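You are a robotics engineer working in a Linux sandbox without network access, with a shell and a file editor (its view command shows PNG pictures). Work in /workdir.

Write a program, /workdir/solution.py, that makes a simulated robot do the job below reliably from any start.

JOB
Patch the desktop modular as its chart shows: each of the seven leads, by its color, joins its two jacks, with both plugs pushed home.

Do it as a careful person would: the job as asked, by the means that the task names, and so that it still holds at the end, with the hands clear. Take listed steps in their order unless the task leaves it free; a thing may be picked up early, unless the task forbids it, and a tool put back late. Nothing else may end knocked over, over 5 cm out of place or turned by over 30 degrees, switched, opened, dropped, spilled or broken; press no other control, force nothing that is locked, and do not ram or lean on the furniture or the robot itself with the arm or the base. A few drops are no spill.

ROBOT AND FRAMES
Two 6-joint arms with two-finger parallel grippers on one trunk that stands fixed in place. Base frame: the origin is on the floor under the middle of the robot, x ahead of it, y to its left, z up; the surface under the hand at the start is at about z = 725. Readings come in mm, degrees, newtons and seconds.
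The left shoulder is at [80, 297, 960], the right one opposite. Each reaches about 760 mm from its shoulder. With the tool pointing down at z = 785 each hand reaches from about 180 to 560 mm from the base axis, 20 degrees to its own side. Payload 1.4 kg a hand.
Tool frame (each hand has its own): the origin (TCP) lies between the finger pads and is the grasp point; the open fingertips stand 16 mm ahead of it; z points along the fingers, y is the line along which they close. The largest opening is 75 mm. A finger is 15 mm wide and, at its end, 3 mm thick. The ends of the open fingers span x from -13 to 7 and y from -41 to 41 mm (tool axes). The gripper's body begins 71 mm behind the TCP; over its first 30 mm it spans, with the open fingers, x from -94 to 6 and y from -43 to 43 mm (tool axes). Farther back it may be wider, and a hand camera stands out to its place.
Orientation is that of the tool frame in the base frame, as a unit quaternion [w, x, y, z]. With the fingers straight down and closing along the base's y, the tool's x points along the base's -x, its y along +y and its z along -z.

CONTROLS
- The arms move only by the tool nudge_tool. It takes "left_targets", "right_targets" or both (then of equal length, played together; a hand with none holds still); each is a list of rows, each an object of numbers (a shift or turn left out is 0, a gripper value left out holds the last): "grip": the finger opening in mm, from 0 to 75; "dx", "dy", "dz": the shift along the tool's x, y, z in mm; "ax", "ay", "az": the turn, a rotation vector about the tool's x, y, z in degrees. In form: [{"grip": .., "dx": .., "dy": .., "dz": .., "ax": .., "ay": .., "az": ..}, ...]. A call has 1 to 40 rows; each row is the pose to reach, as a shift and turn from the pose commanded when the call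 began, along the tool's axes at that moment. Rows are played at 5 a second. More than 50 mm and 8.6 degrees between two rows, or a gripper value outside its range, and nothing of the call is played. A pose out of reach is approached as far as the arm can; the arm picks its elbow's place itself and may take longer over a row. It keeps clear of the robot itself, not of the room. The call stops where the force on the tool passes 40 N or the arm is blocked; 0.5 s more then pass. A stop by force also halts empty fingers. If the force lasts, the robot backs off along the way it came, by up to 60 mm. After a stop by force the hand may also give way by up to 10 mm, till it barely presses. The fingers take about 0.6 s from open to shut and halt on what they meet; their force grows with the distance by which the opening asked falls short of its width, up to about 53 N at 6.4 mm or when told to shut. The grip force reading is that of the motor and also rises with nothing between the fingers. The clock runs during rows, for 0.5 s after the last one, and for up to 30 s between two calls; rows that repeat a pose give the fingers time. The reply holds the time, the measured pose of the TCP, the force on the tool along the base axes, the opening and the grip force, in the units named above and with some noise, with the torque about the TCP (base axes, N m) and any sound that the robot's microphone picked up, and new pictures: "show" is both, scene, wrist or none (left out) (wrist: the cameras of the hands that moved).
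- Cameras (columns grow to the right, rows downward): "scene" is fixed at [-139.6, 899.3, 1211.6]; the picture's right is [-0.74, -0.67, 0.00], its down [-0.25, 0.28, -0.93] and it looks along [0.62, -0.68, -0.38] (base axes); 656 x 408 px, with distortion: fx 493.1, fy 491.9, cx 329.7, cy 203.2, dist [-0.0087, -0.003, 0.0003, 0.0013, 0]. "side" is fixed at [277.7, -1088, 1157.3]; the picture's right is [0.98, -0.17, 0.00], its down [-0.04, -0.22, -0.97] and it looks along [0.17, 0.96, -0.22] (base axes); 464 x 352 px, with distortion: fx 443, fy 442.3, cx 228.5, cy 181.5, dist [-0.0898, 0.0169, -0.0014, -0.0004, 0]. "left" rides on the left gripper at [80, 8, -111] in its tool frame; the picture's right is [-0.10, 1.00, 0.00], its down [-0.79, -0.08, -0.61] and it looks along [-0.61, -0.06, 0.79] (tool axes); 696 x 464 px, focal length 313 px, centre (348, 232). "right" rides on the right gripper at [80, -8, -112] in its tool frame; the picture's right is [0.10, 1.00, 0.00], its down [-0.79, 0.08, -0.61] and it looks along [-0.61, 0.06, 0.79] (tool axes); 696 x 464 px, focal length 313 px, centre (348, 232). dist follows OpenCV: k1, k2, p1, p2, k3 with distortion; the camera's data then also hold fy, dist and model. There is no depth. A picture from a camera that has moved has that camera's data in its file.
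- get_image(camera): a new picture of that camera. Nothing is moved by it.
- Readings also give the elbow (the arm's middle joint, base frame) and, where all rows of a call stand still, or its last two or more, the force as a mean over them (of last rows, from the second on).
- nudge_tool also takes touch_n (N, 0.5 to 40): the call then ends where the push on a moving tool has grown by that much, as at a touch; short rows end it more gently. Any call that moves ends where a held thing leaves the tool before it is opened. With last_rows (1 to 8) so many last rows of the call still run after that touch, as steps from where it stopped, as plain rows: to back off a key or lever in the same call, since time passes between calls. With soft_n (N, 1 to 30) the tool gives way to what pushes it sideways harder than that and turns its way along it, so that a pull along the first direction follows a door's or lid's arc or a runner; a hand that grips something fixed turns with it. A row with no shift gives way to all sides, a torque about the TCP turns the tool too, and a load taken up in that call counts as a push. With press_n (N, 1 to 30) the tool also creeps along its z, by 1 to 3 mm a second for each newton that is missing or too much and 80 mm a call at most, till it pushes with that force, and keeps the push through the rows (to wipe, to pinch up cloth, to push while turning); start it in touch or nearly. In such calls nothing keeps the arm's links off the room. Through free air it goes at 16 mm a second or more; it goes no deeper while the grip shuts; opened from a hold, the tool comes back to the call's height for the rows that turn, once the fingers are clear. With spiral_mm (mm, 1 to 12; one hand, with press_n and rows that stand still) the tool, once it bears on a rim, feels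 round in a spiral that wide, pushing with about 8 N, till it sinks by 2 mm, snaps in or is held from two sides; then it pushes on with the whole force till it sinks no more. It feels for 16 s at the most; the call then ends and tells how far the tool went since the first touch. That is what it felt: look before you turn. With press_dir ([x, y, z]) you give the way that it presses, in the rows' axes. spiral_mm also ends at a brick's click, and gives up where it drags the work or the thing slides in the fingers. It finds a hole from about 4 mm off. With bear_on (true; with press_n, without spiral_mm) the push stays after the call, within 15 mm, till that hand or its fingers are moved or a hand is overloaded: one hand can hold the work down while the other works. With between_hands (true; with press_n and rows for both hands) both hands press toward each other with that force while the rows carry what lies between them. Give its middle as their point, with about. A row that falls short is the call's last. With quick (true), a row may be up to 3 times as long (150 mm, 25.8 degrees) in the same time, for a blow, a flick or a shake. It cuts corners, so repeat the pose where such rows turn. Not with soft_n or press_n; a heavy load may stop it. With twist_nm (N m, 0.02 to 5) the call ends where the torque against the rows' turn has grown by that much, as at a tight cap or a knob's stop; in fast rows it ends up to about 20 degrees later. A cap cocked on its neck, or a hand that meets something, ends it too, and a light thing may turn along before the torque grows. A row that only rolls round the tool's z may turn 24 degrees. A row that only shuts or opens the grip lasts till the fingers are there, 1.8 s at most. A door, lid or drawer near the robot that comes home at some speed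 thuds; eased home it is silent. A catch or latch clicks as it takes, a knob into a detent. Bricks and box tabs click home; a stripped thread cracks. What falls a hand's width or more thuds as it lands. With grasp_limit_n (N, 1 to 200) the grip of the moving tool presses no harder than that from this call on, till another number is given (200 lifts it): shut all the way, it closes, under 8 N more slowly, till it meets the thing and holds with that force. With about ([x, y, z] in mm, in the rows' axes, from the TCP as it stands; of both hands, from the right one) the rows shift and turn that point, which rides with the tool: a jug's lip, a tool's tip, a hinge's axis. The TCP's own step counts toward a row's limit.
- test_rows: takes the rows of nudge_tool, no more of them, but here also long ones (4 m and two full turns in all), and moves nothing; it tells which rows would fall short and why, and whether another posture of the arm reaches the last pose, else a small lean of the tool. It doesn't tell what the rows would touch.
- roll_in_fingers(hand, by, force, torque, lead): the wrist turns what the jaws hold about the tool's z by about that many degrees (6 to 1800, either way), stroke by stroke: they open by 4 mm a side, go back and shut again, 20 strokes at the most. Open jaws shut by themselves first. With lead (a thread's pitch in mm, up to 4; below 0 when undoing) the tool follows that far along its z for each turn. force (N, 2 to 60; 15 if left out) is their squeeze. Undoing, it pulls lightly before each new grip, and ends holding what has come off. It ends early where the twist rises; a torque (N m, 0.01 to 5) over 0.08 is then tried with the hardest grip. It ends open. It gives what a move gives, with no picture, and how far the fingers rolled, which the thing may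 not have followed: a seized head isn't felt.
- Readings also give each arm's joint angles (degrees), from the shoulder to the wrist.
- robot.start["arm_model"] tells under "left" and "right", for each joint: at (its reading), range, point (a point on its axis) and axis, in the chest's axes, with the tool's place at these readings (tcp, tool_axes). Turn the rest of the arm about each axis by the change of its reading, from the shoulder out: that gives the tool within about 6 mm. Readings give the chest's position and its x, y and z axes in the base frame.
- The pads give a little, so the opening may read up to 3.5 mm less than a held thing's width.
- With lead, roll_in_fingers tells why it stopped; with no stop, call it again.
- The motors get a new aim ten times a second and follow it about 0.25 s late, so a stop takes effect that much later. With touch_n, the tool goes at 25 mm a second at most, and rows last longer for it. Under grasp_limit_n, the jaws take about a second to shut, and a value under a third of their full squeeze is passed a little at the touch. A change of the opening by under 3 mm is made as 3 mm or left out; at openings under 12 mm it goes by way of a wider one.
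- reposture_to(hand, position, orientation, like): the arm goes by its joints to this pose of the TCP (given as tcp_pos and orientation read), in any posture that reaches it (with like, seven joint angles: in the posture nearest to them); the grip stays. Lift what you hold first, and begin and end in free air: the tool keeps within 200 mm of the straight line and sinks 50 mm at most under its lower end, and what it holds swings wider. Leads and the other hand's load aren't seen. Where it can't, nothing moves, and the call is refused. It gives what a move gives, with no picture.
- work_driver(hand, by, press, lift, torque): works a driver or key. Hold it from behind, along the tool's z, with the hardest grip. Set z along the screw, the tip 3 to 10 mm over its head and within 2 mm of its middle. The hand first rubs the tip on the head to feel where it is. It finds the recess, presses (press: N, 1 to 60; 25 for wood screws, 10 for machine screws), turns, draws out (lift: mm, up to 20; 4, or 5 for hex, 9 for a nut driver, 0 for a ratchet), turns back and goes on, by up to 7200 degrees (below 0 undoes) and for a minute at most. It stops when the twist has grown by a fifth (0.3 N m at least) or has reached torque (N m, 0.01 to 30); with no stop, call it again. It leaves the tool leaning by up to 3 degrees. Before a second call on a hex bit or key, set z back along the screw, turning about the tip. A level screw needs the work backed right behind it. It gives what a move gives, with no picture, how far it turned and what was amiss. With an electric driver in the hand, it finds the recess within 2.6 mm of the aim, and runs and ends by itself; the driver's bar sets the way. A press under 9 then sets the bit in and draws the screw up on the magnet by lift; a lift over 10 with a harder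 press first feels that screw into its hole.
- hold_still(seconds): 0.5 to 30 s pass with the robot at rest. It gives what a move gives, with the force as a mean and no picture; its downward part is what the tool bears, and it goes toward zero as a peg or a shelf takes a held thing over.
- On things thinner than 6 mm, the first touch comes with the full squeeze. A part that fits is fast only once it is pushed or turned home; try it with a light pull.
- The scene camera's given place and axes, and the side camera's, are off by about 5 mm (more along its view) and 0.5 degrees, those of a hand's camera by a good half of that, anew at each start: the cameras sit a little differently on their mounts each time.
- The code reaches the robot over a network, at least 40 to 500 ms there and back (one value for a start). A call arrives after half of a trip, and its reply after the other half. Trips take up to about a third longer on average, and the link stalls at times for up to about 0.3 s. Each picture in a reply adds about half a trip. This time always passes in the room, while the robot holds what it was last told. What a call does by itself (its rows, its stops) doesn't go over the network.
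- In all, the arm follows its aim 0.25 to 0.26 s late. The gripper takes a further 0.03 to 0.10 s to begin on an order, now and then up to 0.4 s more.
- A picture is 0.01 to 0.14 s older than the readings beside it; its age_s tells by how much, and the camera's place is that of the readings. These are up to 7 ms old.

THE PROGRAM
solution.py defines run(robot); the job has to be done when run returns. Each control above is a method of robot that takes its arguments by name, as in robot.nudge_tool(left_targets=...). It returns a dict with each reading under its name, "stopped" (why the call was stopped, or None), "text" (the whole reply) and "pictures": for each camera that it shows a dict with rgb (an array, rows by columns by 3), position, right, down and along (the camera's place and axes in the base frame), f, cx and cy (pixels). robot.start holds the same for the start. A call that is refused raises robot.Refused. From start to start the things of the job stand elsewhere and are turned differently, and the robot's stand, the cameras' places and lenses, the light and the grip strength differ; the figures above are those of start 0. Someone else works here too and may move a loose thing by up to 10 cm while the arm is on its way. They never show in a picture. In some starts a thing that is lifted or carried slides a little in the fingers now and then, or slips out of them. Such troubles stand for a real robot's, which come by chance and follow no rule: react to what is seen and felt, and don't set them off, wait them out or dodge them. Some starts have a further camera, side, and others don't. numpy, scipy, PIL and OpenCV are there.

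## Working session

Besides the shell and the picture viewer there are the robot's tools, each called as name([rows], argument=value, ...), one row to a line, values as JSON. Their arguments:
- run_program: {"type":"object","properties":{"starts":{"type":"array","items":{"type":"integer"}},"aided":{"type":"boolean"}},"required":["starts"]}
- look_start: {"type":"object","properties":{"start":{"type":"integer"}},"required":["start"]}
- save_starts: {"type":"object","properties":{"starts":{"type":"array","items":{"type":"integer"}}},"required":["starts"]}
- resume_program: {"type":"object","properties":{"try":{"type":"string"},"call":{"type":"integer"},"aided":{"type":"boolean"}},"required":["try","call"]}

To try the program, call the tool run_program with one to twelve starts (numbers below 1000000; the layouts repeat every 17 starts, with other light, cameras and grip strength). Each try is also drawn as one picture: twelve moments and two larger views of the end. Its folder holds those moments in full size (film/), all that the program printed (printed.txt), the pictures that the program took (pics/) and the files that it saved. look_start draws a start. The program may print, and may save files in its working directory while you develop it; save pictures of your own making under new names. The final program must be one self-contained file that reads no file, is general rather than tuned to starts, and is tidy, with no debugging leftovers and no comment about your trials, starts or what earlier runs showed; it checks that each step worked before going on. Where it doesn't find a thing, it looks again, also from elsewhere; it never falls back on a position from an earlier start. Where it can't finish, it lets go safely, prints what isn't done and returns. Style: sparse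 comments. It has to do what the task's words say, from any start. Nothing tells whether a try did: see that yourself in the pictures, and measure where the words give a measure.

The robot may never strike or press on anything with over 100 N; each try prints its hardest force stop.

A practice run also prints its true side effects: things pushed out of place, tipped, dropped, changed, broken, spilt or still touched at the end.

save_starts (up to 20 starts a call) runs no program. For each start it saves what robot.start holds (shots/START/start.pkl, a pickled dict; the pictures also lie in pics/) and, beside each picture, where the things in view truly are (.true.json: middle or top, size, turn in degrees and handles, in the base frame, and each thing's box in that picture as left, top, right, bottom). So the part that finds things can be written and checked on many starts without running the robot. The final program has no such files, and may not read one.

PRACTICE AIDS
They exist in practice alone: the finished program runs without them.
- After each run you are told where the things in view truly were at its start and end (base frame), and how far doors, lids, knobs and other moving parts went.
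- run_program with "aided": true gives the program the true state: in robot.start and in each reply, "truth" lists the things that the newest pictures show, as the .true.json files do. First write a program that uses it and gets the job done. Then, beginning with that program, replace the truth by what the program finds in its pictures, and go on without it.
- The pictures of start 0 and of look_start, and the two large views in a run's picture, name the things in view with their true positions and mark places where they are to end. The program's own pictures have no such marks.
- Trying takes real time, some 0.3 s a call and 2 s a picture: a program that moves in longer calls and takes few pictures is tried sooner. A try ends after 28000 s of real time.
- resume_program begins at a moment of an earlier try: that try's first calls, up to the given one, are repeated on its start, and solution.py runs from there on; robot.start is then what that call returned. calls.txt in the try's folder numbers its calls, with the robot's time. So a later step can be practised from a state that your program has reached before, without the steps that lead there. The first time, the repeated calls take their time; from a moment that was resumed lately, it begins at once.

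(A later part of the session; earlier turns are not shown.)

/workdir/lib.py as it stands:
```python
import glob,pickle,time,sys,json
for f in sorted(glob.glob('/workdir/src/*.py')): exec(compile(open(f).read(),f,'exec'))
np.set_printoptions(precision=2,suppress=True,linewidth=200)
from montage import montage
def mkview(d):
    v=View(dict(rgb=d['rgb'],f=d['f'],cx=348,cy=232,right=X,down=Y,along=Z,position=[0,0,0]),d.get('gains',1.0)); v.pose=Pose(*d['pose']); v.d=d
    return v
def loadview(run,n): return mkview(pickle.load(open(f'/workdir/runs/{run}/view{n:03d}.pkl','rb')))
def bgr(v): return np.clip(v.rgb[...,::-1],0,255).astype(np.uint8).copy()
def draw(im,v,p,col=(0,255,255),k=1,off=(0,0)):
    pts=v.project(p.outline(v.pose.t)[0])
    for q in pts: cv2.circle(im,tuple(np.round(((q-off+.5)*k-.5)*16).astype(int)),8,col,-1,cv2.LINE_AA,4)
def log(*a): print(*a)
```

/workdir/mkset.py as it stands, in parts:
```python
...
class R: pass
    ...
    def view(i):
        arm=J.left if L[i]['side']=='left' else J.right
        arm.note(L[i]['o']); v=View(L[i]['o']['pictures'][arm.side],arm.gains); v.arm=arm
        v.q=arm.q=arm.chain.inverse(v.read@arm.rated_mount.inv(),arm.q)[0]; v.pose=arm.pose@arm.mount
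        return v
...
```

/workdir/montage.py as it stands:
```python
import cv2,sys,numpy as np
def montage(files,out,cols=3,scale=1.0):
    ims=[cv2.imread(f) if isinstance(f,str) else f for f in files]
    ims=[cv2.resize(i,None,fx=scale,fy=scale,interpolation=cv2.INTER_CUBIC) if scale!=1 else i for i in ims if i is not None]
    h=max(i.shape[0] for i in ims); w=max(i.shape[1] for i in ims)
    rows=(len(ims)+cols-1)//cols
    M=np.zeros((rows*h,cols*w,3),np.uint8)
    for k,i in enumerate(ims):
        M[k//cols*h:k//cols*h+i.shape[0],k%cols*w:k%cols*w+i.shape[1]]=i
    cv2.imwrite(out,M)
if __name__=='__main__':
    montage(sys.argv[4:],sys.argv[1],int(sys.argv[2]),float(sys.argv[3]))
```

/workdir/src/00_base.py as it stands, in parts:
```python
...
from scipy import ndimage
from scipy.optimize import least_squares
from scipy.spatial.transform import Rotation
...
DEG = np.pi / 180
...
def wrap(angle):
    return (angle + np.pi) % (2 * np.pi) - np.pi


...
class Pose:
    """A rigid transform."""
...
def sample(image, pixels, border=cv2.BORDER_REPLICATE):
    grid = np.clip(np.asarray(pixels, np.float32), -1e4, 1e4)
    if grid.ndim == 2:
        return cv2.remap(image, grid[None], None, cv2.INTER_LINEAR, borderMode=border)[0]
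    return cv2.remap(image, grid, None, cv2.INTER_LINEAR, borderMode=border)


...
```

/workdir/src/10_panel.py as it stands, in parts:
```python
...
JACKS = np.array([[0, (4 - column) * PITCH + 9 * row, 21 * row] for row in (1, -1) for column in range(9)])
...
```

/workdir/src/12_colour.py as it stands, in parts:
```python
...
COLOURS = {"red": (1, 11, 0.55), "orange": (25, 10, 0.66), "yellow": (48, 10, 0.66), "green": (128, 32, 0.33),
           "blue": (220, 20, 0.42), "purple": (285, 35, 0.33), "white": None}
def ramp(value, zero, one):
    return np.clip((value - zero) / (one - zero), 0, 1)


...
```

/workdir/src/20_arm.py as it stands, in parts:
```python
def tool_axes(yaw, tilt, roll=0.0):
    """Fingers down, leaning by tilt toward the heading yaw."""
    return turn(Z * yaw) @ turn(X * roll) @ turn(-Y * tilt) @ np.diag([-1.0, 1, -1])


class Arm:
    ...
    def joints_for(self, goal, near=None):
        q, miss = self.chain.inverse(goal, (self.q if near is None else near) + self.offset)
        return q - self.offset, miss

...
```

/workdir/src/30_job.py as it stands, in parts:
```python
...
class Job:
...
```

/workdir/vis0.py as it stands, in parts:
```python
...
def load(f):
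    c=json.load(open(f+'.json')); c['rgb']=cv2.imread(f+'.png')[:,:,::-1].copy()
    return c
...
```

View /workdir/v/a.png

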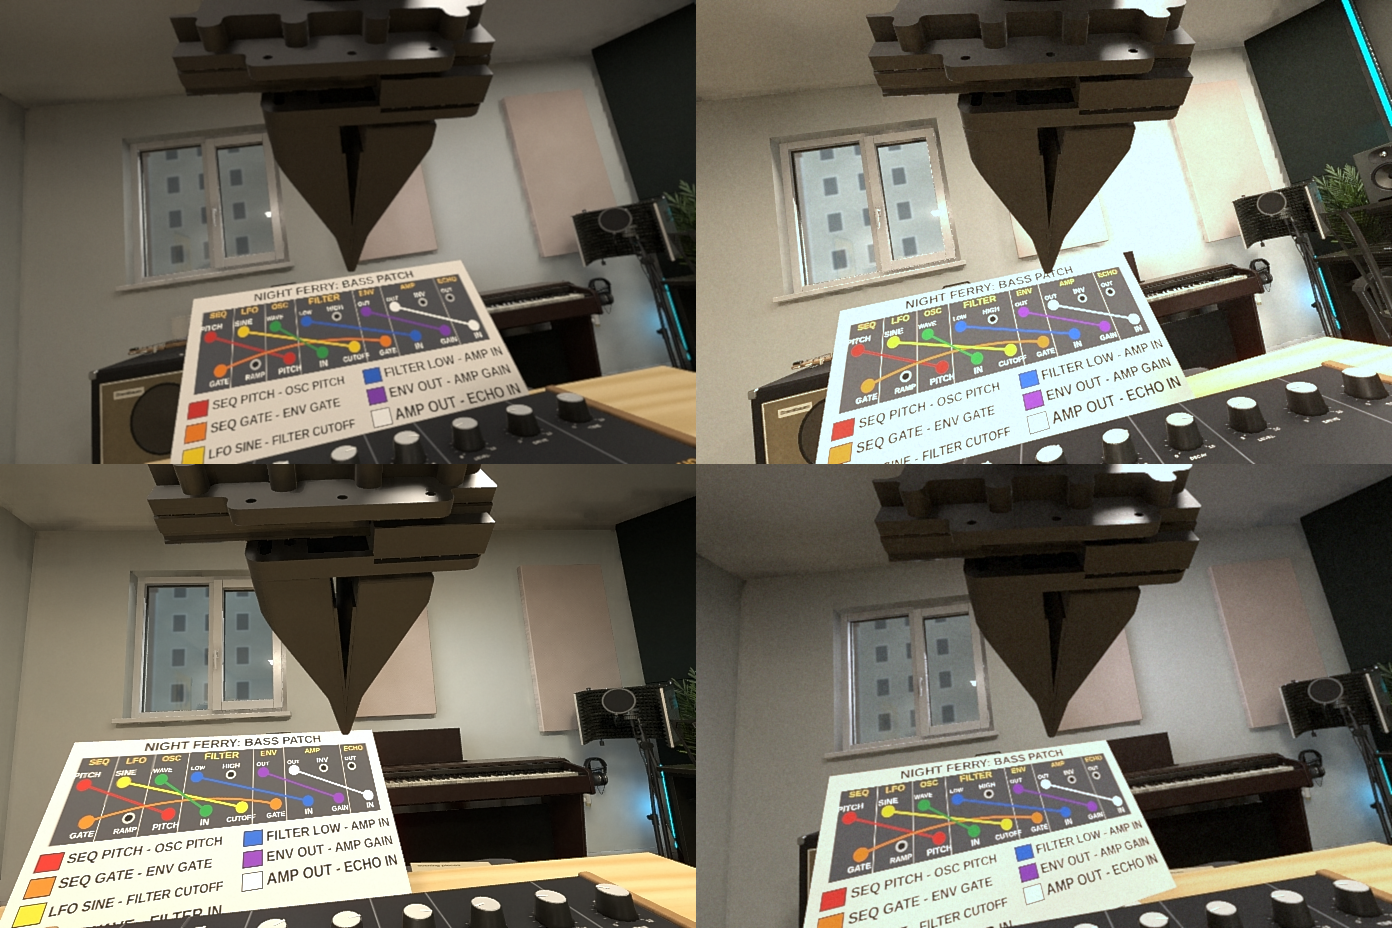

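```bash
cd /workdir; cat > src/14_chart.py <<'E'
def dark_quadrilaterals(view):
    """Corners of wide dark fields on a light ground: top left, top right, bottom right, bottom left."""
    pale = cv2.medianBlur(np.clip(view.rgb.min(axis=2), 0, 255).astype(np.uint8), 5)
    for level in np.arange(0.75, 0.3, -0.05) * np.percentile(pale, 97):
        dark = cv2.morphologyEx((pale < level).astype(np.uint8), cv2.MORPH_OPEN, np.ones((3, 3), np.uint8))
        for contour in cv2.findContours(dark, cv2.RETR_LIST, cv2.CHAIN_APPROX_NONE)[0]:
            hull = cv2.convexHull(contour)
            if not 5000 < cv2.contourArea(hull) < 60000:
                continue
            corners = cv2.approxPolyDP(hull, 0.02 * cv2.arcLength(hull, True), True)[:, 0]
            if len(corners) == 4:
                rays = view.rays(corners)
                order = np.argsort(-np.arctan2(rays[:, 1], rays[:, 0])).reshape(2, 2)
                (top_left, low_left), (top_right, low_right) = (pair[np.argsort(-rays[pair, 2])] for pair in order)
                yield corners[[top_left, top_right, low_right, low_left]].astype(np.float32)


def dot_colour(rgb):
    """The lead colour of a dot, given relative to the chart's white, or None for a free jack."""
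    hue, saturation, value = cv2.cvtColor(np.float32([[rgb]]), cv2.COLOR_RGB2HSV)[0, 0]
    if saturation < 0.3 or value < 0.3:
        return "white" if value > 0.75 else None
    return min((name for name in COLOURS if COLOURS[name]),
               key=lambda name: abs(wrap((hue - COLOURS[name][0]) * DEG)) / COLOURS[name][1])


def read_chart(view):
    """The two jacks of each colour in the chart's drawing of the panel, or None."""
    width, height = 432, 120
    dots = np.c_[width / 2 - JACKS[:, 1], height * (0.57 - JACKS[:, 2] / 107)]
    disc = np.array([(x, y) for x in (-1.5, 0, 1.5) for y in (-1.5, 0, 1.5)])
    margin = np.c_[np.linspace(0, width, 40), np.full(40, height + 5)]
    for corners in dark_quadrilaterals(view):
        warp = cv2.getPerspectiveTransform(np.float32([(0, 0), (width, 0), (width, height), (0, height)]), corners)
        colours, white = (np.median(sample(view.rgb, cv2.perspectiveTransform(points, warp)), axis=1)
                          for points in (dots[:, None] + disc, margin[None]))
        names = [dot_colour(colour / (white[0] + 1)) for colour in colours]
        if all(names.count(name) == 2 for name in COLOURS):
            return {name: [jack for jack, found in enumerate(names) if found == name] for name in COLOURS}
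    return None
E
cat > t9.py <<'E'
from lib import *
S=pickle.load(open('set3.pkl','rb'))
ims=[]
for s in S:
    d=[r for r in S[s]['views'] if r['tag']=='chart'][0]
    v=mkview(dict(d,rgb=d['rgb'].astype(np.float32)))
    qs=list(dark_quadrilaterals(v)); print(s,len(qs),read_chart(v))
    for c in qs:
        if np.ptp(c[:,0])>200:
            W=cv2.getPerspectiveTransform(c,np.float32([(0,0),(432,0),(432,120),(0,120)])); im=cv2.warpPerspective(bgr(v),W,(440,130))
            for p in np.c_[216 - JACKS[:, 1], 120 * (0.57 - JACKS[:, 2] / 107)]: cv2.circle(im,tuple(np.round(p).astype(int)),1,(0,0,0),-1)
            ims.append(im); break
montage(ims,'v/a.png',3,1.0)
E
python3 t9.py | sed "s/'//g"
```

```text
0 9 {red: [0, 11], orange: [9, 14], yellow: [1, 13], green: [2, 12], blue: [3, 15], purple: [5, 16], white: [6, 17]}
1 9 None
2 10 None
3 7 None
4 10 None
5 15 None
7 14 None
8 18 None
11 11 None
16 26 None
```

View /workdir/v/a.png

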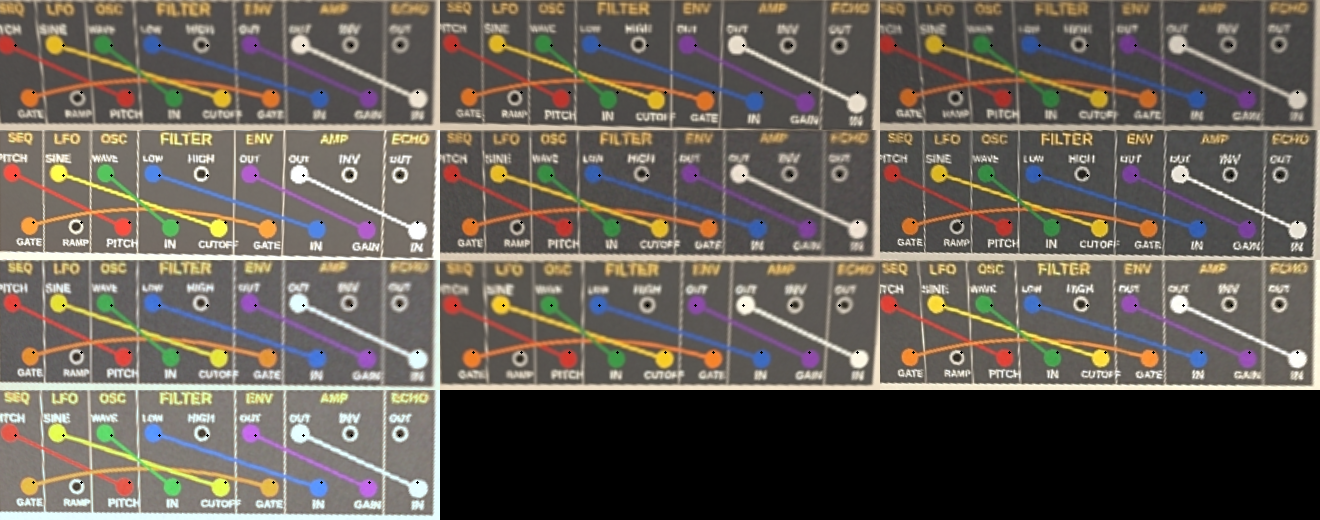

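```bash
cd /workdir; python3 - <<'E'
s=open('src/14_chart.py').read()
s=s[:s.index('def dot_colour')]+'''def chart_dots(view, corners):
    """Hue, saturation and value at each jack of the drawing, relative to the chart's white."""
    size, border = np.array([432, 120]), 12
    warp = cv2.getPerspectiveTransform(corners, np.float32([(0, 0), (1, 0), (1, 1), (0, 1)] * size + border))
    drawing = cv2.warpPerspective(view.rgb, warp, tuple((size + 2 * border).tolist()))
    drawing /= np.percentile(drawing[4 - border:], 70, axis=(0, 1)) + 1
    radius = np.hypot(*np.mgrid[-12:13, -12:13])
    ring, ground = (radius > 4) & (radius < 7.5), (radius > 9.5) & (radius < 12)
    roundness = cv2.filter2D(drawing.max(axis=2), -1, ring / ring.sum() - ground / ground.sum())
    dots = []
    for column, row in (border + size * [0.5, 0.595] - JACKS[:, 1:] * [1.01, 1.3]).astype(int):
        down, right = np.divmod(roundness[row - 5:row + 6, column - 7:column + 8].argmax(), 15)
        dots.append(drawing[row + down - 6:row + down - 3, column + right - 8:column + right - 5].mean(axis=(0, 1)))
    return cv2.cvtColor(np.float32([dots]), cv2.COLOR_RGB2HSV)[0].T


def read_chart(view):
    """The two jacks of each colour in the chart's drawing of the panel, or None."""
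    names = 2 * list(COLOURS) + ["free"] * (len(JACKS) - 2 * len(COLOURS))
    for corners in dark_quadrilaterals(view):
        hue, saturation, value = chart_dots(view, corners)
        tinted = ramp(saturation, 0.25, 0.45) * ramp(value, 0.25, 0.4)
        doubt = {name: 1 - tinted + (wrap((hue - shade[0]) * DEG) / ((shade[1] + 12) * DEG)) ** 2
                 for name, shade in COLOURS.items() if shade}
        doubt.update(white=tinted + ramp(value, 0.9, 0.55), free=tinted + ramp(value, 0.55, 0.9))
        doubt = np.array([doubt[name] for name in names])
        slots, jacks = linear_sum_assignment(doubt)
        if doubt[slots, jacks].max() < 0.8:
            return {name: sorted(int(jack) for slot, jack in zip(slots, jacks) if names[slot] == name) for name in COLOURS}
    return None
'''
open('src/14_chart.py','w').write(s)
s=open('src/00_base.py').read().replace('import least_squares','import least_squares, linear_sum_assignment'); open('src/00_base.py','w').write(s)
E
cat > t9.py <<'E'
from lib import *
S=pickle.load(open('set3.pkl','rb'))
for s in S:
    d=[r for r in S[s]['views'] if r['tag']=='chart'][0]
    v=mkview(dict(d,rgb=d['rgb'].astype(np.float32)))
    qs=[c for c in dark_quadrilaterals(v) if np.ptp(c[:,0])>200]; t=time.time(); print(s,len(qs),list((read_chart(v) or {}).values()),round(time.time()-t,2))
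    if s in (0,3,16): print(chart_dots(v,qs[0]).round(2)[[0],:].round(0)); print(chart_dots(v,qs[0])[1:])
E
python3 t9.py | sed "s/'//g"
```

```text
0 8 [[0, 11], [9, 14], [1, 13], [2, 12], [3, 15], [5, 16], [6, 17]] 0.06
[[  1.  51. 135. 221.  38. 270. 216.  19.  30.  27. 356.   2. 135.  51.  27. 221. 270. 209.]]
[[0.72 0.82 0.62 0.75 0.07 0.63 0.05 0.08 0.07 0.8  0.02 0.72 0.62 0.82 0.79 0.75 0.62 0.04]
 [0.88 1.03 0.69 0.95 0.2  0.85 1.13 0.22 0.22 1.02 0.19 0.88 0.68 1.04 1.02 0.95 0.85 1.13]]
1 6 [[0, 11], [9, 14], [1, 13], [2, 12], [3, 15], [5, 16], [6, 17]] 0.03
2 8 [[0, 11], [9, 14], [1, 13], [2, 12], [3, 15], [5, 16], [6, 17]] 0.03
3 7 [[0, 11], [9, 14], [1, 13], [2, 12], [3, 15], [5, 16], [6, 17]] 0.03
[[  4.  60. 126. 220.  31. 283. 242.  33.  35.  32.  25.   3. 126.  60.  32. 220. 284. 240.]]
[[0.73 0.68 0.56 0.68 0.23 0.57 0.05 0.25 0.26 0.75 0.2  0.74 0.56 0.7  0.74 0.67 0.57 0.05]
 [0.99 1.   0.77 0.96 0.25 0.84 1.05 0.24 0.24 1.   0.25 1.   0.75 0.99 1.   0.95 0.84 1.05]]
4 6 [[0, 11], [9, 14], [1, 13], [2, 12], [3, 15], [5, 16], [6, 17]] 0.03
5 15 [[0, 11], [9, 14], [1, 13], [2, 12], [3, 15], [5, 16], [6, 17]] 0.04
7 12 [[0, 11], [9, 14], [1, 13], [2, 12], [3, 15], [5, 16], [6, 17]] 0.03
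8 13 [[0, 11], [9, 14], [1, 13], [2, 12], [3, 15], [5, 16], [6, 17]] 0.03
11 6 [[0, 11], [9, 14], [1, 13], [2, 12], [3, 15], [5, 16], [6, 17]] 0.04
16 12 [[0, 11], [9, 14], [1, 13], [2, 12], [3, 15], [5, 16], [6, 17]] 0.03
[[  6.  60. 119. 219.  26. 296. 212.  27.  24.  39.  26.   6. 120.  60.  39. 220. 296. 148.]]
[[0.72 0.69 0.53 0.62 0.33 0.54 0.   0.35 0.37 0.72 0.29 0.73 0.54 0.7  0.73 0.62 0.54 0.  ]
 [0.99 0.99 0.87 0.99 0.31 0.9  1.   0.28 0.29 0.99 0.32 0.98 0.85 0.99 0.99 0.99 0.88 1.  ]]
```

```bash
cd /workdir; sed -i 's/(shade\[1\] + 12)/(shade[1] + 16)/' src/14_chart.py; cat > t10.py <<'E'
from lib import *
class R: pass
r=R(); r.start=pickle.load(open('shots/0/start.pkl','rb'))
J=Job(r)
def ok(A,G):
    q,m=A.joints_for(G); L=A.chain.limits
    return m<.5 and (q>L[:,0]+4*DEG).all() and (q<L[:,1]-4*DEG).all() and q[2]<(150)*DEG, q
for A,ys in ((J.left,range(-250,701,50)),(J.right,range(-450,301,50))):
    print(A.side)
    for y in ys:
        row=[]
        for x in (300,370,440):
            yaws=np.arange(-150,151,15)
            f=[ok(A,Pose(tool_axes(a*DEG,35*DEG),[x,y,752]))[0] and ok(A,Pose(tool_axes(a*DEG,35*DEG),[x,y,850]))[0] for a in yaws]
            g=[ok(A,Pose(tool_axes(a*DEG,10*DEG),[x,y,752]))[0] for a in yaws]
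            row.append(''.join('#' if a else ('+' if b else '|' if w==0 else '.') for a,b,w in zip(f,g,yaws))+' e%3d'%(ok(A,Pose(tool_axes(0,35*DEG),[x,y,752]))[1][2]/DEG))
        print('%5d'%y,'  '.join(row))
E
python3 t10.py
```

```text
left
 -250 ...######.|.......... e 20  ..........|.......... e 11  ..........|.......... e  2
 -200 ..#########.......... e 46  ...#######|.......... e 13  ..........|.......... e  4
 -150 +###########++....... e 73  ..##########......... e 61  ....######|.......... e 37
 -100 #############+....... e 92  +############++...... e 82  ...#########......... e 66
  -50 ##############....... e107  +#############+...... e 97  ++###########++...... e 83
    0 ##############+...... e121  +#############+...... e110  ++############++..... e 96
   50 +#############+...... e132  +##############+..... e122  .##############+..... e107
  100 +######+######++..... e143  .+#############+..... e131  .+#############+..... e116
  150 .+####+++++####+..... e152  .+#############++.... e139  .+##############+.... e124
  200 .+###++++++++###+.... e160  ..+#############+.... e145  ..+#############+.... e129
  250 ..+###++++++++##++... e165  ..+##############+... e149  ..+##############+... e132
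  300 ...+##+++++++++##+... e167  ...+######+######+... e150  ...+#############+... e133
  350 ....+##++++++++###+.. e165  ...+##############+.. e149  ...+##############+.. e132
  400 ....+###++++++++###+. e160  ....+#############+.. e145  ....+#############+.. e129
  450 .....+####+++++####+. e152  ....++#############+. e139  ....+##############+. e124
  500 .....++######+######+ e143  .....+#############+. e131  .....+#############+. e116
  550 ......+#############+ e132  .....+##############+ e122  .....+##############. e107
  600 ......+############## e121  ......+#############+ e110  .....++############++ e 96
  650 .......############## e107  ......+#############+ e 97  ......++###########++ e 83
  700 .......+############# e 92  ......++############+ e 82  .........#########... e 66
right
 -450 .+####+++++####+..... e152  .+#############++.... e139  .+##############+.... e124
 -400 .+###++++++++###+.... e160  ..+#############+.... e145  ..+#############+.... e129
 -350 ..+###++++++++##++... e165  ..+##############+... e149  ..+##############+... e132
 -300 ...+##+++++++++##+... e167  ...+######+######+... e150  ...+#############+... e133
 -250 ...++##++++++++###+.. e165  ...+##############+.. e149  ...+##############+.. e132
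 -200 ....+###++++++++###+. e160  ....+#############+.. e145  ....+#############+.. e129
 -150 .....+####+++++####+. e152  ....++#############+. e139  ....+##############+. e124
 -100 .....+#######+######+ e143  .....+#############+. e131  .....+#############+. e116
  -50 ......+#############+ e132  .....+##############+ e122  .....+##############. e107
    0 ......+############## e121  ......+#############+ e110  .....++############++ e 96
   50 .......############## e107  ......+#############+ e 97  ......++###########++ e 83
  100 .......+############# e 92  ......++############+ e 82  .........#########... e 65
  150 .......++###########+ e 73  .........##########.. e 61  ..........|######.... e 37
  200 ..........#########.. e 46  ..........|#######... e 15  ..........|.......... e 26
  250 ..........|.######... e  2  ..........|.......... e 26  ..........|.......... e 19
  300 ..........|.......... e 26  ..........|.......... e 19  ..........|.......... e 10
```

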